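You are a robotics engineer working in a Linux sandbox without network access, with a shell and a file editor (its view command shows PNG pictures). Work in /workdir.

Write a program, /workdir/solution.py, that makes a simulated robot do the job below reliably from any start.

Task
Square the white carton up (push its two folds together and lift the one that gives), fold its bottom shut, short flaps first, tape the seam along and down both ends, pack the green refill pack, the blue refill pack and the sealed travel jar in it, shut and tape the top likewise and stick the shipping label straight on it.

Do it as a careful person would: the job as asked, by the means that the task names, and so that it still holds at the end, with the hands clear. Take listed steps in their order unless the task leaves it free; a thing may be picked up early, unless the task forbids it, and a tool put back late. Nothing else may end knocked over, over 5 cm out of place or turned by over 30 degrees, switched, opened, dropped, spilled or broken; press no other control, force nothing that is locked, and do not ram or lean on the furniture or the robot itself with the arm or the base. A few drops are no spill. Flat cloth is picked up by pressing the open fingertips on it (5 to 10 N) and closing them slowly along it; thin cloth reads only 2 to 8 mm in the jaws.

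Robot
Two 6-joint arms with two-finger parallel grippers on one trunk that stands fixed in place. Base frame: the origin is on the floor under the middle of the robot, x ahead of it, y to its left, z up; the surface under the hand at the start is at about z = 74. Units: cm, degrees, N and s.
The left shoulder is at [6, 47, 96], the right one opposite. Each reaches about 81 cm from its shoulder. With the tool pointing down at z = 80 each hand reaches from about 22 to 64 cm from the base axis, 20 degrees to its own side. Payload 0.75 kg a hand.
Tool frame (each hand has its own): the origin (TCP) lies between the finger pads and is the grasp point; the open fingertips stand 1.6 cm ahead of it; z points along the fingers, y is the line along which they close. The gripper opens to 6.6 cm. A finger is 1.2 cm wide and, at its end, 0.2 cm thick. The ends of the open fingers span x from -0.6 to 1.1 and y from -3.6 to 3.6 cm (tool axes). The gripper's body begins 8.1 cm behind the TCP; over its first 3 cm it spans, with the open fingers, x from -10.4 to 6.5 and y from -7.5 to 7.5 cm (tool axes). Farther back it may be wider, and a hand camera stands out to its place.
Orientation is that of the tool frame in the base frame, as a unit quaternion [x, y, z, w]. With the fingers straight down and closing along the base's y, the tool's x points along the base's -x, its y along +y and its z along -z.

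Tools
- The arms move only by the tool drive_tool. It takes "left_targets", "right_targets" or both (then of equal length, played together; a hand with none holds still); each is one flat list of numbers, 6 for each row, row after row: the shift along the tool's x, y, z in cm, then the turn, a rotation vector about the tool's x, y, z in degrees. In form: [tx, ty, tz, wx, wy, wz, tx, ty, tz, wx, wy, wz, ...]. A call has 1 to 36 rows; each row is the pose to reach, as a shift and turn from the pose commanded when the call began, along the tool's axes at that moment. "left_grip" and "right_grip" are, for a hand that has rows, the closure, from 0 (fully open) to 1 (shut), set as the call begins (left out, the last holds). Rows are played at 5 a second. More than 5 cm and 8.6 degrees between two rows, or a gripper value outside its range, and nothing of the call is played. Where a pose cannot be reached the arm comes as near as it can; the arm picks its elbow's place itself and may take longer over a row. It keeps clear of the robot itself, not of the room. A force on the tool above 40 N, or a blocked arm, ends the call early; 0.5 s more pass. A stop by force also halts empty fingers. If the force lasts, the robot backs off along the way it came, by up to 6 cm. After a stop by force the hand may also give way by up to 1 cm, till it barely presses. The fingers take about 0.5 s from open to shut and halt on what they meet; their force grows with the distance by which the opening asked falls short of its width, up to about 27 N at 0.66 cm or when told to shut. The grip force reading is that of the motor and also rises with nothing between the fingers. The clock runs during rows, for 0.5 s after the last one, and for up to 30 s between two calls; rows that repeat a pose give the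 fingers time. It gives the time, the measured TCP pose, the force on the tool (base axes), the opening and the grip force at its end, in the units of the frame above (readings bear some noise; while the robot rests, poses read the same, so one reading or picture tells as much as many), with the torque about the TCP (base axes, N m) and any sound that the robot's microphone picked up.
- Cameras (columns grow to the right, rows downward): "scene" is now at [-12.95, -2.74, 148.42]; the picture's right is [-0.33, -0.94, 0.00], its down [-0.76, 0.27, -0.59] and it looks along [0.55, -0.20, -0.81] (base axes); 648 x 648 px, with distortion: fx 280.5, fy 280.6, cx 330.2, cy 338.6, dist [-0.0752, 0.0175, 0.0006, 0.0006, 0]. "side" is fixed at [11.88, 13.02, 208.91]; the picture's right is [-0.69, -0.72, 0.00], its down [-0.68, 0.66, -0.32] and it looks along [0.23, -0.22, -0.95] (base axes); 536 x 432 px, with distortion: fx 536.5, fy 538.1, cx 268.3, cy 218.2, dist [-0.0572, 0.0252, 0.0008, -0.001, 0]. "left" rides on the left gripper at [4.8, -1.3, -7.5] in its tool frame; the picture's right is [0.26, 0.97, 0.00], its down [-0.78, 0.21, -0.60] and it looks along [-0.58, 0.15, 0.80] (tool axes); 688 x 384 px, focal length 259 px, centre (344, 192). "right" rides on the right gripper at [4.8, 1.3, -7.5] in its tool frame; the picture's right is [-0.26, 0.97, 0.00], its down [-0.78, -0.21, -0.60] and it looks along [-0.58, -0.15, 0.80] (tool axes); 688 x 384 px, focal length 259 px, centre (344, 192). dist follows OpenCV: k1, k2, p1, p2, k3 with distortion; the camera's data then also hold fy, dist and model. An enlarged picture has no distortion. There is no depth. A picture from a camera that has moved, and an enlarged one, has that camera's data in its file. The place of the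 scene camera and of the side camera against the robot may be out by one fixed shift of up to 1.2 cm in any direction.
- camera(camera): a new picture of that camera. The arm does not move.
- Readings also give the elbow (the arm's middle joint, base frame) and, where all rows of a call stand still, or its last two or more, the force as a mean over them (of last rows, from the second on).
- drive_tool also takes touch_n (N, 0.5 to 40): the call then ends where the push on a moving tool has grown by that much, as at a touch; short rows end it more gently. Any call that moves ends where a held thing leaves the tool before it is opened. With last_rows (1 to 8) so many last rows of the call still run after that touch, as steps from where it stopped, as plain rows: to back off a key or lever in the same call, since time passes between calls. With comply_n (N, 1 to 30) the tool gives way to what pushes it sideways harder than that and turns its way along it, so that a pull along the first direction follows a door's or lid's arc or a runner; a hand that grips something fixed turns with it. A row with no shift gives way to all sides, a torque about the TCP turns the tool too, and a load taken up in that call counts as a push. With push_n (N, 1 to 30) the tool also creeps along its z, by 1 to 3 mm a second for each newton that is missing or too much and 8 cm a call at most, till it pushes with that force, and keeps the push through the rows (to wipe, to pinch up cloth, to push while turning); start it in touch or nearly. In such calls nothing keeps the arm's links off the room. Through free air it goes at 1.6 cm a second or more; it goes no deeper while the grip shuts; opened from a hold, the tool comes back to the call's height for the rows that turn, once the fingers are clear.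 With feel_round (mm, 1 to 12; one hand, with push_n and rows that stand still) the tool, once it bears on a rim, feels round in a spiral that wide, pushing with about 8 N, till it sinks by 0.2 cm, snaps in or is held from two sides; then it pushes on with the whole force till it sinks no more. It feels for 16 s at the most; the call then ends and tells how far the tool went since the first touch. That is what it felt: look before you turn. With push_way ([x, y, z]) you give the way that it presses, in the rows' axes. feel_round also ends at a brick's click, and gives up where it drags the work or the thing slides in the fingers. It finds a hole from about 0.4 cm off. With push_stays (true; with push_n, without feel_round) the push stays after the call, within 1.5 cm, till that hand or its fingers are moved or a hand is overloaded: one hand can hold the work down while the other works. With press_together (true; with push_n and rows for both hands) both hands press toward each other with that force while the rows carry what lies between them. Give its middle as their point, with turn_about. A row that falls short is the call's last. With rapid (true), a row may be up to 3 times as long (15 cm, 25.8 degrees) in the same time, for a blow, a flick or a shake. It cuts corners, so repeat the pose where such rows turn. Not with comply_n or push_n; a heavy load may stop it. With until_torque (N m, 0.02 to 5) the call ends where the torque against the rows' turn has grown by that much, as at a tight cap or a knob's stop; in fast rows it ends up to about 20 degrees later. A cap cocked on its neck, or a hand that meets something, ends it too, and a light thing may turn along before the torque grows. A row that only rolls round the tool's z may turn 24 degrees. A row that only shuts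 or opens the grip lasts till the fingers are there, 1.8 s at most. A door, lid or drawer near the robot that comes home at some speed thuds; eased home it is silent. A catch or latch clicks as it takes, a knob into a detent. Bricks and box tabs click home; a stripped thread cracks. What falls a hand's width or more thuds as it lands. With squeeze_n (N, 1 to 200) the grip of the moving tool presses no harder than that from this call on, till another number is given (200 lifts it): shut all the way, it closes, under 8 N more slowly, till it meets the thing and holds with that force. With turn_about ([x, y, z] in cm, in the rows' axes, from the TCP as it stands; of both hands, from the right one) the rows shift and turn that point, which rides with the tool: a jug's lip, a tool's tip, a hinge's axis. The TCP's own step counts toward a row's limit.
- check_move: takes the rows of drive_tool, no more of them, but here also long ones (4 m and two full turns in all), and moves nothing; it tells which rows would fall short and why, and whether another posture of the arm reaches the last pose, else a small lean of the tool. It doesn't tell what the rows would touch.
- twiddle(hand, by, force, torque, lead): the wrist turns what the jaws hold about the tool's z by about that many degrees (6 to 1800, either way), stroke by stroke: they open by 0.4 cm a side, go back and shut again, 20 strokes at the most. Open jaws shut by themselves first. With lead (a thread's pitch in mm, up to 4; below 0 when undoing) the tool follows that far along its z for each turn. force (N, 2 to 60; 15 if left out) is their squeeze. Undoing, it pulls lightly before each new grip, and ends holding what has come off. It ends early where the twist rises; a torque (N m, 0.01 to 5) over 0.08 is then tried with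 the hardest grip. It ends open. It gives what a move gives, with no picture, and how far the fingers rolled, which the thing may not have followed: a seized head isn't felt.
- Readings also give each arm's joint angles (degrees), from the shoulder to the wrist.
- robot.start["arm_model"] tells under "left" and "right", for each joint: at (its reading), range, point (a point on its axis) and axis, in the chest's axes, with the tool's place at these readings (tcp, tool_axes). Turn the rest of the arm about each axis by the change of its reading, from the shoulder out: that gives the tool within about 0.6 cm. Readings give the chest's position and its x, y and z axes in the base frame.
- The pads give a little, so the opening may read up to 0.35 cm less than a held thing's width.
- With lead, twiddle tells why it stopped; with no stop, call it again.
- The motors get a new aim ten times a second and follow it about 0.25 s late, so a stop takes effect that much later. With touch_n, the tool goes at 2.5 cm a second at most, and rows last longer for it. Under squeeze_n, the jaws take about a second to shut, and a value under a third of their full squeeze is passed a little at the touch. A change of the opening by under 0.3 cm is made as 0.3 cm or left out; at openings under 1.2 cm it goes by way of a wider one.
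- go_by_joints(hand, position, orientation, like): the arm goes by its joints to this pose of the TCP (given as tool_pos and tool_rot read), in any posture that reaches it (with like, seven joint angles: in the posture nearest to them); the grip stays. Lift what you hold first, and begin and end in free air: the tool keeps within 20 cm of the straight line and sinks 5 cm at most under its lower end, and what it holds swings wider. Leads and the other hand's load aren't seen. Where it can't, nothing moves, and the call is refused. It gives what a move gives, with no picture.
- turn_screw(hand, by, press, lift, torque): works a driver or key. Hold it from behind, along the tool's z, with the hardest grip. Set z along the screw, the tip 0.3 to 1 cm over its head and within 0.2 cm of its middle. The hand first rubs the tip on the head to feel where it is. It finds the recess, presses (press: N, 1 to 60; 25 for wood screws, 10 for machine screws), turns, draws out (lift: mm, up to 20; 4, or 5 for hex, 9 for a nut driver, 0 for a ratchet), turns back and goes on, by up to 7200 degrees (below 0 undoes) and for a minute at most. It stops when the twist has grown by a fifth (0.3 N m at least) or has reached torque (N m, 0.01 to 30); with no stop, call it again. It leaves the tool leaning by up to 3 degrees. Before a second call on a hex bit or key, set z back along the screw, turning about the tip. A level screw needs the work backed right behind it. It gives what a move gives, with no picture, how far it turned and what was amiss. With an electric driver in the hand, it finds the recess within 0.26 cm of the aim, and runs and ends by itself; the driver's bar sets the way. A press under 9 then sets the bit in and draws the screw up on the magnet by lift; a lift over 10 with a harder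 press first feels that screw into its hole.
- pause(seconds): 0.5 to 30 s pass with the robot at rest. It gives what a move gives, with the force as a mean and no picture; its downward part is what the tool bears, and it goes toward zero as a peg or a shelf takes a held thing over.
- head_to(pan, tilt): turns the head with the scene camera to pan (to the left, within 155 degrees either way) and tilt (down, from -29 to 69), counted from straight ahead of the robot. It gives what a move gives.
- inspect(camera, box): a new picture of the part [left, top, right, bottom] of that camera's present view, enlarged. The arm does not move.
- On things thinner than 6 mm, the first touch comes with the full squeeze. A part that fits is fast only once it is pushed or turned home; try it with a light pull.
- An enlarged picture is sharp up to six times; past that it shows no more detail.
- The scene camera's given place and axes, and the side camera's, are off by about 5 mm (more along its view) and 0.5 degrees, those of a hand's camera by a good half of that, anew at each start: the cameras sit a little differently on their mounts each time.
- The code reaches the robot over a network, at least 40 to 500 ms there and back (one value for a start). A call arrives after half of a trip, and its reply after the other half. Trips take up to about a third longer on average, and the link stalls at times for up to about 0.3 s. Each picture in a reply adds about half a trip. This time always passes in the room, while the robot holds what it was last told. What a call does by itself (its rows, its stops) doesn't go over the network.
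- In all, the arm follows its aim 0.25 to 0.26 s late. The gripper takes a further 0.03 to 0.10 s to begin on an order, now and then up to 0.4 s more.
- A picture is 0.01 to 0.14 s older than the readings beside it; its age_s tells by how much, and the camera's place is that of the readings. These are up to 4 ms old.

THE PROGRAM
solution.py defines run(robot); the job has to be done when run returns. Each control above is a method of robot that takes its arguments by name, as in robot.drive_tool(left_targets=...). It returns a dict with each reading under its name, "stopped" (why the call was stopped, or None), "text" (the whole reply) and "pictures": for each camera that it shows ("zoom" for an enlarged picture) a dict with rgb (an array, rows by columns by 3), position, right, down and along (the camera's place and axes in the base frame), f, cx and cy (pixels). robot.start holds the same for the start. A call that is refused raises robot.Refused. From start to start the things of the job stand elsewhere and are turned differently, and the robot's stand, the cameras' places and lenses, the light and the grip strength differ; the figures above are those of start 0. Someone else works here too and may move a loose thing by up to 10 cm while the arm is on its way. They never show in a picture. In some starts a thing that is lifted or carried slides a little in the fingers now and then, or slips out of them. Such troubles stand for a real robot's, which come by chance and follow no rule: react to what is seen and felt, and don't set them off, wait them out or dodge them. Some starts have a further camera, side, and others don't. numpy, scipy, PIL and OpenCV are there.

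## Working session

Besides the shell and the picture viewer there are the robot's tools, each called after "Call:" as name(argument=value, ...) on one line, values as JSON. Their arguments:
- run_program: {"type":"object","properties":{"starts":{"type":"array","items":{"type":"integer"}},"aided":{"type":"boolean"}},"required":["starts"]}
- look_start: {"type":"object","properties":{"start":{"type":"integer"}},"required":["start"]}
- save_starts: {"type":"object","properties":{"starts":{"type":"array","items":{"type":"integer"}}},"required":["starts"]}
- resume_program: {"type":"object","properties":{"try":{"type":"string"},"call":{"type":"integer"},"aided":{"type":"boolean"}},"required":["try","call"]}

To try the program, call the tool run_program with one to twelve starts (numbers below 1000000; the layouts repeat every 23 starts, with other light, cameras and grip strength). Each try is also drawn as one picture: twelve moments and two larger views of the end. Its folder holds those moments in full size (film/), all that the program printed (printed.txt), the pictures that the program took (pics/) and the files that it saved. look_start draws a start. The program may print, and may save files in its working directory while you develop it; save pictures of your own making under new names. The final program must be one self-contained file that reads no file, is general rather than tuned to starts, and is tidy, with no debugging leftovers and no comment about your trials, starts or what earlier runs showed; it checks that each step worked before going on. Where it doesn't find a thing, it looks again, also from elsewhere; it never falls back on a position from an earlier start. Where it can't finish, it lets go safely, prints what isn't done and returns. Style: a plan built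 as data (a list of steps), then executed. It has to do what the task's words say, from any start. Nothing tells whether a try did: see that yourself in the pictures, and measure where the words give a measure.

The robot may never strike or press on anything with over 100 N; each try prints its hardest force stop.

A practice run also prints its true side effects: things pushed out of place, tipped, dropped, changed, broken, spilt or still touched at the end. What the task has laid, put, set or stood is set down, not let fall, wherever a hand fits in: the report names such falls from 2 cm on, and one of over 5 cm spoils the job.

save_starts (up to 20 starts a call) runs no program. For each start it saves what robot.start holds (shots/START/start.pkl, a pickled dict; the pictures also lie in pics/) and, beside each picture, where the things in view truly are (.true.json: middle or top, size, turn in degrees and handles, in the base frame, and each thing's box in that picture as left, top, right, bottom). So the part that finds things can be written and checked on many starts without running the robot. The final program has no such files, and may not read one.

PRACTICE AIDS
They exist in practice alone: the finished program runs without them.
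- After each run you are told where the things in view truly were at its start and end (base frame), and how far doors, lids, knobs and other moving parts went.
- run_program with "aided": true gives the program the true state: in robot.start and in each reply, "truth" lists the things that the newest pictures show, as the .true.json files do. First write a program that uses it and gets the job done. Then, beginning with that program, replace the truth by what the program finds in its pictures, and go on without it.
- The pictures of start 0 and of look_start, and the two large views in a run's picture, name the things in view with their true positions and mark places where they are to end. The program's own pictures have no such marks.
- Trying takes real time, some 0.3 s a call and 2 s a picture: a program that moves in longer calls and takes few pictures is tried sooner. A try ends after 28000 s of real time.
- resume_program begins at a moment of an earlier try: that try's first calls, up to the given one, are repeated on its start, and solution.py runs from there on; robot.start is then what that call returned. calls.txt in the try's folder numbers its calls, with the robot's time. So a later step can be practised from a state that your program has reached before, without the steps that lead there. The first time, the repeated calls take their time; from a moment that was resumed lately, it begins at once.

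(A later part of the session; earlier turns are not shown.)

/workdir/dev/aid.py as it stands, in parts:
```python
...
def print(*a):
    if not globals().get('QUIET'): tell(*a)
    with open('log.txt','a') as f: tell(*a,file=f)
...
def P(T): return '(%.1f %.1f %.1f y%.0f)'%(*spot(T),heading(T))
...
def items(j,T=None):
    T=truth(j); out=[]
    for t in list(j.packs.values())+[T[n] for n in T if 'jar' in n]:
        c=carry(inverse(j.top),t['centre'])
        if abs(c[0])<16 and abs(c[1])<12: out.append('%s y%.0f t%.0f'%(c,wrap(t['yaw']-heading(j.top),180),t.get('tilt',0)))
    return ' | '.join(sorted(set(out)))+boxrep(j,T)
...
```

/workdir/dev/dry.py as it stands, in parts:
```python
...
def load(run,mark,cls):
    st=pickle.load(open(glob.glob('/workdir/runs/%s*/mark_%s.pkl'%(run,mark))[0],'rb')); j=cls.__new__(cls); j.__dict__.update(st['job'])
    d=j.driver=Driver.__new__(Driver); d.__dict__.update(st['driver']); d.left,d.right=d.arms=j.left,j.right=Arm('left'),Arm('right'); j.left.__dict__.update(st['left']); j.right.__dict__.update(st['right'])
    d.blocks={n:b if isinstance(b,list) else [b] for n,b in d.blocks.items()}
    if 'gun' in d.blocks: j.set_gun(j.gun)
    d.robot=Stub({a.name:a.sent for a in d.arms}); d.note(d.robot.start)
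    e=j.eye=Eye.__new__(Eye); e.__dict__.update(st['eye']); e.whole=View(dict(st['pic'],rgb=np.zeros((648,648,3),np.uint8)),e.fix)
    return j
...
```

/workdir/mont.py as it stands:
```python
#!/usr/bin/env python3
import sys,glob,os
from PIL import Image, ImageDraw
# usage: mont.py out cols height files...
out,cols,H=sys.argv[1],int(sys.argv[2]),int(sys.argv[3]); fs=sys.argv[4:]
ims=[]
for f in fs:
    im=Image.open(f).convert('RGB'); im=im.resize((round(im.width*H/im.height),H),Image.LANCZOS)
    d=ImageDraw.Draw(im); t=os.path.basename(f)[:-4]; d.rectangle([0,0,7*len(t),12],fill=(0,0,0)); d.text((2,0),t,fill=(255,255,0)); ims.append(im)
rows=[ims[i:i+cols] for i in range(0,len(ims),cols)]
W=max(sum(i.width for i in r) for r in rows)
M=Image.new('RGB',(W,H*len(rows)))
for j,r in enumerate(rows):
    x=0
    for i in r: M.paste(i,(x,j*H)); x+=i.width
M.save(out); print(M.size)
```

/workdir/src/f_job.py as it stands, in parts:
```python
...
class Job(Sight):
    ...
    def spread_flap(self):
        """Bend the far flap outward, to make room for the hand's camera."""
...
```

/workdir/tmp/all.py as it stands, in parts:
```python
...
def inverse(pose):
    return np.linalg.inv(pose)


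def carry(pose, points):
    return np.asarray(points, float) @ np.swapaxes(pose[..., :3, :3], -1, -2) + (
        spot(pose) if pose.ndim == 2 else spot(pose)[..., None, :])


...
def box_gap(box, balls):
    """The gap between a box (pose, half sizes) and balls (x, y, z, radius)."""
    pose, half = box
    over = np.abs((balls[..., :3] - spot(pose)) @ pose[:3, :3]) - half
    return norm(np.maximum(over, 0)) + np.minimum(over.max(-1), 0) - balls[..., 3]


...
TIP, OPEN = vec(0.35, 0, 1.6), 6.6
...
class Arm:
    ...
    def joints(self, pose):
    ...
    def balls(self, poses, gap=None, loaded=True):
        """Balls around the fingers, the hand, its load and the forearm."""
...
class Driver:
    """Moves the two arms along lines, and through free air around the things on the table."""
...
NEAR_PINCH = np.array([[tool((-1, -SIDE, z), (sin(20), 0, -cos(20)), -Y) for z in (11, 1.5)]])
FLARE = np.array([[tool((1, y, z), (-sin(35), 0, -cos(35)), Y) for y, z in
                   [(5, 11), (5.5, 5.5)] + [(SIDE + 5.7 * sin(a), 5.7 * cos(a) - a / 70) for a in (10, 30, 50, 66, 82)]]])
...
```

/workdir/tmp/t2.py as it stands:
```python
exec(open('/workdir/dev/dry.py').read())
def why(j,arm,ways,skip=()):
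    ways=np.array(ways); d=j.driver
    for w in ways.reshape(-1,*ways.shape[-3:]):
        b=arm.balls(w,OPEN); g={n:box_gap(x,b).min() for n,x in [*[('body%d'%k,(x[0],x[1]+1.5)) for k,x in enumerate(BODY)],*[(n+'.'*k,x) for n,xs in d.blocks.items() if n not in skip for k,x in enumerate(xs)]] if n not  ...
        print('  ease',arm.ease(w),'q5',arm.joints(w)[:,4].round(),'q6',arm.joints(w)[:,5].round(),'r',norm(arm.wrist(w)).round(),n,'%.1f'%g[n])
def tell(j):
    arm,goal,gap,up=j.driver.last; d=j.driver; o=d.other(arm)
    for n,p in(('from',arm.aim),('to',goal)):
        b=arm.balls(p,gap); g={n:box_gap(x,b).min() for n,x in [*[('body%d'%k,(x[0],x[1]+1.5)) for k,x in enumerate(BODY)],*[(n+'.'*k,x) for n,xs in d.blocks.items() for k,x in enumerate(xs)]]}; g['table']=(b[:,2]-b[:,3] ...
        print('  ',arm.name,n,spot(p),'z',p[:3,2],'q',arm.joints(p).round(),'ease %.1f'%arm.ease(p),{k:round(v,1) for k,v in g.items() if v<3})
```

```bash
cd /workdir; python3 mont.py tmp/m.png 3 560 runs/154_start1179/v064_top.png runs/154_start1179/v065_top.png runs/154_start1179/v068_top.png; cat > tmp/t6.py <<'EOF'
exec(open('/workdir/tmp/t2.py').read())
j=load('154_start1179',15,Dry); d=j.driver
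print(P(j.top),P(j.label),j.edge)
for n,b in d.blocks.items(): print(n,P(b[0][0]),b[0][1])
why(j,j.right,j.top@FLARE,['carton']); why(j,j.left,j.top@NEAR_PINCH,['carton'])
print(j.right.joints(j.top@FLARE[0]).round())
_p=Driver.play
def play(d,paths,*a,**k):
    for arm,p in paths.items(): print(arm.name,len(p),[carry(inverse(j.top)@x,TIP).round() for x in list(p)[::max(1,len(p)//6)]], 'gap',min(box_gap(b,arm.balls(np.array(p))).min() for b in d.blocks['carton']).round(1))
    return _p(d,paths,*a,**k)
Driver.play=play
j.spread_flap()
EOF
python3 tmp/t6.py | sed 's/array//g; s/  */ /g' | cut -c1-220
```

```text
(1680, 560)
(34.6 4.8 86.3 y-110) (52.3 2.0 81.5 y30) 24.19999999999997
feeder (54.6 3.3 77.7 y30) [6. 6. 3.7]
label (52.3 2.0 81.5 y30) [ 5. 3.1 -0.7]
leaflet (80.3 -27.0 83.6 y0) [15. 26. 14.]
jar (59.5 33.5 79.1 y0) [2.8 2.8 5.1]
blue pack (47.4 33.1 76.0 y0) [5.8 2.6 2. ]
green pack (31.8 25.7 76.0 y-179) [5.8 2.6 2. ]
carton (34.6 4.8 79.9 y-110) [11.7 8.2 14. ]
gun (61.9 -62.8 76.9 y-5) [9.6 6.7 2.9]
 ease [5. 6.2 7.3 7.9 7.7 7.4 7. ] q5 [45. 37. 39. 40. 39. 38. 36.] q6 [155. 150. 146. 143. 140. 137. 135.] r [51. 49. 50. 50. 51. 51. 51.] feeder 4.4
 ease [13.8 10.6] q5 [66. 50.] q6 [-117. -110.] r [45. 42.] body1 7.5
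[[ 52. 24. 78. 14. 45. 155.]
 [ 52. 27. 83. 18. 37. 150.]
 [ 48. 29. 80. 20. 39. 146.]
 [ 46. 31. 78. 22. 40. 143.]
 [ 45. 34. 78. 23. 39. 140.]
 [ 44. 36. 77. 25. 38. 137.]
 [ 43. 38. 78. 26. 36. 135.]]
left 14 [([-39., -24., 20.]), ([-35., -17., 19.]), ([-30., -12., 18.]), ([-23., -8., 17.]), ([-16., -7., 15.]), ([-8., -6., 13.]), ([-1., -8., 11.])] gap 3.3
right 24 [([73., 16., 20.]), ([61., 27., 18.]), ([46., 31., 17.]), ([30., 30., 15.]), ([16., 23., 13.]), ([ 5., 12., 12.])] gap 3.3
left 8 [([-1., -8., 10.]), ([-1., -8., 8.]), ([-1., -8., 7.]), ([-1., -8., 6.]), ([-1., -8., 4.]), ([-1., -8., 3.]), ([-1., -8., 1.]), ([-1., -8., 1.])] gap -4.8
left 4 [([-1., -8., 1.]), ([-1., -8., 1.]), ([-1., -8., 1.]), ([-1., -8., 1.])] gap -4.8
right 26 [([ 1., 5., 10.]), ([1., 5., 7.]), ([1., 7., 5.]), ([ 1., 10., 5.]), ([ 1., 12., 3.]), ([ 1., 13., 1.]), ([ 1., 13., -0.])] gap -2.2
right 9 [([ 1., 12., 1.]), ([ 1., 11., 3.]), ([ 1., 11., 5.]), ([ 1., 10., 6.]), ([ 1., 10., 8.]), ([1., 9., 9.]), ([ 1., 9., 11.]), ([ 1., 9., 12.]), ([ 1., 9., 12.])] gap -0.5
left 10 [([-1., -8., 1.]), ([-1., -8., 3.]), ([-1., -8., 4.]), ([-1., -8., 5.]), ([-1., -8., 6.]), ([-1., -8., 7.]), ([-1., -8., 9.]), ([-1., -8., 10.]), ([-1., -8., 11.]), ([-1., -8., 11.])] gap -3.0
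right 24 [([ 3., 12., 13.]), ([14., 23., 14.]), ([28., 30., 16.]), ([43., 32., 17.]), ([58., 29., 18.]), ([71., 20., 20.])] gap 5.5
left 14 [([-5., -7., 12.]), ([-12., -6., 14.]), ([-20., -7., 16.]), ([-27., -10., 17.]), ([-33., -15., 19.]), ([-38., -21., 20.]), ([-40., -28., 20.])] gap 4.5
```

View /workdir/tmp/m.png

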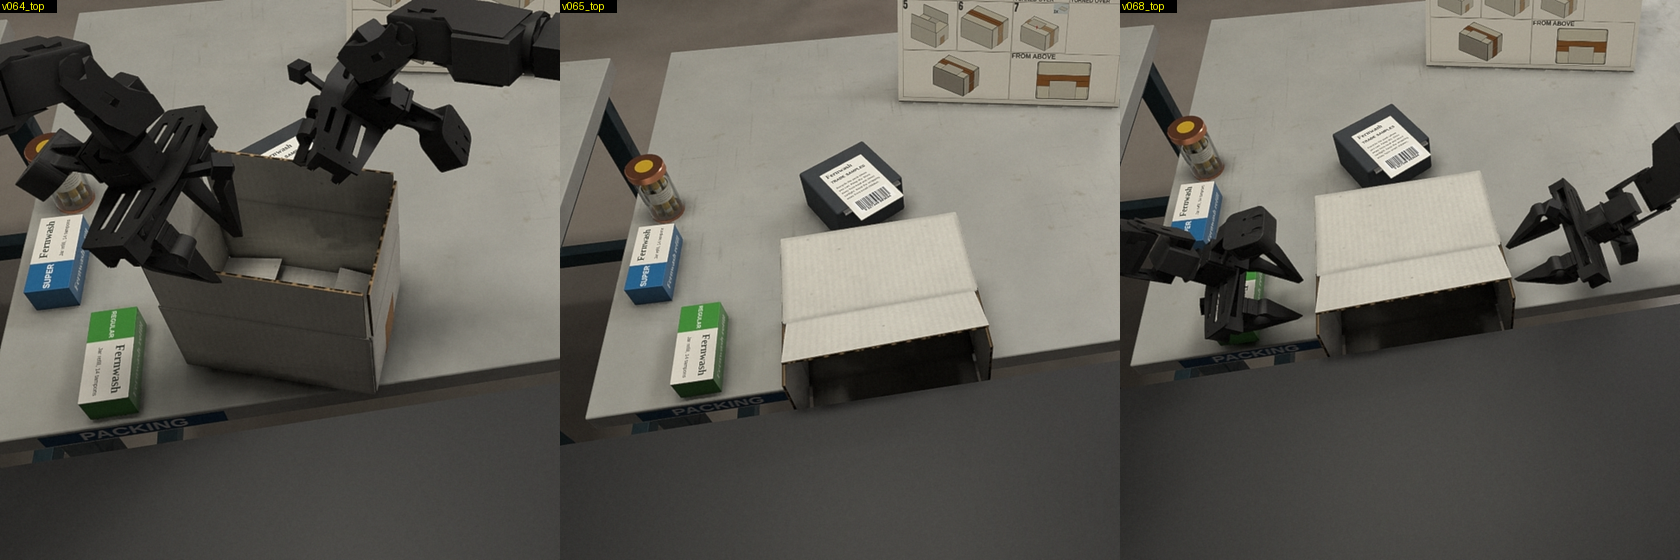

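```bash
cd /workdir; grep -B9 -A3 "TROUBLE 23" runs/154_start1176/log.txt | cut -c1-200 | sed 's/  */ /g'; echo; awk '/^#19 /{p=1} p' runs/154_start1193/log.txt | head -50 | cut -c1-200 | sed 's/  */ /g'
```

```text
 v127 top (33.0 -8.5 86.3 y-85) sh 90 [90. 90. 88. 89.] q 0.58 
 v128 seam (33.0 -8.2 86.3 y-85) q 0.67 laid -6.5 || box [ 0.7 0.4 -0. ] y-0 t0 btf=90 ftf=90
#21 shut_long_flaps done: call 667 t=1395 cpu 6 margin 1.7 rss 379
 v129 hand gun (56.6 -54.5 76.9 y19) -> (56.9 -53.7 76.9 y19) q 0.80 true (56.2 -54.9 76.9 y18)
 v130 held q 0.85 err [-0.2 -0.2 0.1] grip [-23.6 4.2 -0.8] pitch 14 off 0.1 0.5 | roller [20.5 6. 3.6] lean 34 tilt 9.2 yaw 5.3
 v131 held q 0.88 err [-0.2 -0. -0. ] grip [-23.4 4.1 -1.2] pitch 30 off 0.1 0.0 | roller [20.3 -0.5 3.3] lean 34 tilt -4.9 yaw -3.5
#22 take_gun done: call 686 t=1436 cpu 3 margin 1.7 rss 379
 v132 held q 0.65 err [-0.2 -0.4 -0.3] grip [-23.1 4.1 -1.3] pitch 30 off 0.1 -0.2 | roller [-14.1 -0.3 -3.4] lean 17 tilt -0.9 yaw -0.8
 v133 held q 0.38 err [-0.1 -0.5 -0.2] grip [-23.2 4.2 -1.3] pitch 30 off 0.6 -0.5 | roller [-13.3 0.4 -6.8] lean 13 tilt -0.1 yaw -0.6
TROUBLE 23 reach_wall () Trouble('the tape gun is not to be seen in the hand') [('see_roller', 1886), ('_shg', 2520), ('see_held_gun', 1073)] call 692
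 at l tip [ 35.4 -14.2 86.8] err [ 0.3 -1.3 0.5] F [-0.8 0.6 17.6] w 0.0 ease 2.3
 at r tip [ 31.4 4.4 101.5] err [-0.2 0.1 -2.4] F [ -0.2 -0.3 -10.2] w 2.16 ease 4.6
Could not shut and tape the top: the tape gun is not to be seen in the hand.

#19 pack done: call 449 t=945 cpu 7 margin 0.2 rss 364
 v77 top (27.3 1.0 86.3 y-88) sh 90 [ 0. 0. -3. -44.] q 0.41 true (27.1 1.1 y-88) z 86.3 tilt 0 sh 90 btf=0 ftf=-43 ltf=-1 rtf=0
 v78 top (28.8 -9.8 86.3 y-85) sh 90 [ 90. 94. -0. -44.] q 0.46 true (28.8 -9.8 y-85) z 86.3 tilt 0 sh 90 btf=0 ftf=-43 ltf=95 rtf=97
#20 fold_short_flaps done: call 461 t=986 cpu 4 margin 0.3 rss 364
 v79 top (28.5 -10.0 86.3 y-87) sh 90 [90. 94. 0. 89.] q 0.67 true (28.3 -9.9 y-88) z 86.3 tilt 0 sh 90 btf=1 ftf=90 ltf=98 rtf=97
 v80 top (28.5 -10.1 86.3 y-87) sh 90 [90. 94. 55. 89.] q 0.47 true (28.3 -9.9 y-88) z 86.3 tilt 0 sh 90 btf=44 ftf=90 ltf=98 rtf=97
 v81 top (28.3 -10.2 86.3 y-88) sh 90 [90. 94. 88. 89.] q 0.51 true (28.1 -10.0 y-89) z 86.3 tilt 0 sh 90 btf=81 ftf=91 ltf=101 rtf=100
#21 shut_long_flaps done: call 479 t=1040 cpu 4 margin 0.3 rss 387
 v82 hand gun (58.5 -68.9 76.9 y-7) -> (58.8 -68.5 76.9 y-6) q 0.92 true (57.2 -69.3 76.9 y-8)
 v83 held q 0.84 err [-0.2 0.5 0. ] grip [-23.4 3.8 -0.2] pitch 22 off -0.4 0.7 | roller [20.3 1.9 3.6] lean 33 tilt 3.0 yaw 0.8
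#22 take_gun done: call 492 t=1068 cpu 2 margin 0.3 rss 387
 v84 held q 0.57 err [ 0.2 -0.5 -0.3] grip [-23.2 3.7 -0.3] pitch 22 off 0.1 0.5 | roller [-14.5 -0.9 -3.4] lean 16 tilt -0.9 yaw -0.0
 v85 held q 0.38 err [ 0.2 -0.4 -0.2] grip [-23.3 3.7 -0.2] pitch 22 off 0.1 -0.0 | roller [-13.8 0.6 -6.9] lean 13 tilt 1.9 yaw -0.9
TROUBLE 23 reach_wall () Trouble('the tape gun is not to be seen in the hand') [('see_roller', 1886), ('_shg', 2520), ('see_held_gun', 1073)] call 498
 at l tip [ 31.4 -15.5 87.1] err [ 1. -0.8 0.4] F [ 0.7 4.1 17. ] w 0.0 ease 2.2
 at r tip [ 27.7 2.5 101.3] err [-0.1 0.3 -1.8] F [ 4.3 11.4 -4.6] w 2.17 ease 6.1
Could not shut and tape the top: the tape gun is not to be seen in the hand.
 v87 held q 0.82 err [-0.1 0.7 -0.3] grip [-23.3 3.8 -0.4] pitch 23 off -0.3 -0.2 | roller [-13.6 0.7 4.5] lean 13 tilt 2.0 yaw -0.9
 withdrawn right
 withdrawn left
 v88 taped (28.3 -10.2 86.3 y-88) q 0.27 -10.5 
 v89 top (28.6 -10.1 86.3 y-89) sh 90 [90. 94. 39. 55.] q 0.44 
 v90 top (28.1 -10.2 86.3 y-90) sh 90 [90. 94. 46. 79.] q 0.74 true (27.9 -10.1 y-89) z 86.3 tilt 0 sh 90 btf=44 ftf=90 ltf=98 rtf=97
 v91 top (27.9 -10.1 86.3 y-89) sh 90 [90. 94. 44. 79.] q 0.43 true (27.9 -10.1 y-89) z 86.3 tilt 0 sh 90 btf=48 ftf=90 ltf=98 rtf=97
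 v92 top (27.7 -10.2 86.3 y-89) sh 90 [90. 94. 88. 79.] q 0.45 true (27.8 -10.1 y-90) z 86.3 tilt 0 sh 90 btf=83 ftf=91 ltf=103 rtf=101
#21 shut_long_flaps done: call 534 t=1176 cpu 3 margin 0.3 rss 387
 v93 hand gun (58.3 -68.5 76.9 y-7) -> (58.4 -68.3 76.9 y-6) q 0.93 true (57.0 -68.9 76.9 y-7)
 v94 held q 0.83 err [ 0. 0.7 -0.1] grip [-23.5 3.8 -0.3] pitch 23 off -0.4 0.7 | roller [20.4 1.4 3.7] lean 33 tilt 2.1 yaw 0.0
#22 take_gun done: call 547 t=1204 cpu 2 margin 0.3 rss 387
 v95 held q 0.60 err [ 0.1 0.1 -0.2] grip [-23.4 3.6 -0.3] pitch 23 off -0.3 -0.5 | roller [-14.5 -0.9 -3.2] lean 17 tilt -1.0 yaw 0.5
 v96 held q 0.39 err [ 0.1 0.2 -0.2] grip [-23.4 3.7 -0.4] pitch 24 off -0.2 0.0 | roller [-13.7 -0.2 -6.9] lean 13 tilt 0.0 yaw -0.3
TROUBLE 23 reach_wall () Trouble('the tape gun is not to be seen in the hand') [('see_roller', 1886), ('_shg', 2520), ('see_held_gun', 1073)] call 553
 at l tip [ 30.3 -15.5 87. ] err [ 0.8 -0.7 0.4] F [ 0.5 3.6 16.1] w 0.0 ease 2.8
 at r tip [ 27.1 2.4 101.4] err [-0.2 0.2 -1.8] F [ 2. 7. -6.6] w 2.17 ease 6.2
Could not shut and tape the top: the tape gun is not to be seen in the hand.
 v98 held q 0.81 err [ 0.1 0.5 -0.3] grip [-23.4 3.8 -0.4] pitch 23 off -0.0 0.5 | roller [-14.1 0.1 4.3] lean 14 tilt 1.0 yaw -0.8
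 withdrawn right
 withdrawn left
 v99 top (27.6 -10.1 86.3 y-91) sh 90 [90. 94. 51. 53.] q 0.45 
 v100 top (27.6 -10.1 86.3 y-91) sh 90 [90. 94. 51. 53.] q 0.45 true (27.4 -10.0 y-91) z 86.3 tilt 0 sh 90 btf=48 ftf=53 ltf=95 rtf=97
 [576 drive_tool] row 9 (left hand): F at 40 N (the readings are from after the stop); t []
 v101 top (30.3 -10.0 86.3 y-85) sh 90 [90. 94. 51. 53.] q 0.46 
 v102 top (30.1 -10.1 86.3 y-88) sh 90 [90. 94. 41. 90.] q 0.57 true (29.6 -10.1 y-88) z 86.3 tilt 0 sh 90 btf=48 ftf=90 ltf=98 rtf=97
 v103 top (30.3 -10.2 86.3 y-88) sh 90 [90. 94. 7. 90.] q 0.43 true (29.6 -10.1 y-87) z 86.3 tilt 0 sh 90 btf=50 ftf=90 ltf=98 rtf=97
 v104 top (30.3 -10.2 86.3 y-88) sh 90 [90. 94. 8. 90.] q 0.45 true (29.6 -10.1 y-87) z 86.3 tilt 0 sh 90 btf=52 ftf=90 ltf=98 rtf=97
 v105 top (29.7 -10.2 86.3 y-88) sh 90 [90. 94. 40. 90.] q 0.56 true (29.6 -10.1 y-87) z 86.3 tilt 0 sh 90 btf=52 ftf=90 ltf=98 rtf=97
 v106 top (30.0 -10.3 86.3 y-88) sh 90 [90. 94. 88. 90.] q 0.58 true (29.4 -10.2 y-88) z 86.3 tilt 0 sh 90 btf=84 ftf=91 ltf=105 rtf=103
#21 shut_long_flaps done: call 610 t=1375 cpu 9 margin 0.3 rss 387
 v107 hand gun (58.5 -68.7 76.9 y-7) -> (58.6 -68.6 76.9 y-7) q 0.92 true (57.3 -69.0 76.9 y-7)
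 v108 held q 0.85 err [-0.1 0.6 0. ] grip [-24. 3.8 -0.1] pitch 23 off -0.6 -1.0 | roller [19.5 1.1 3.2] lean 33 tilt 0.9 yaw 1.0
```

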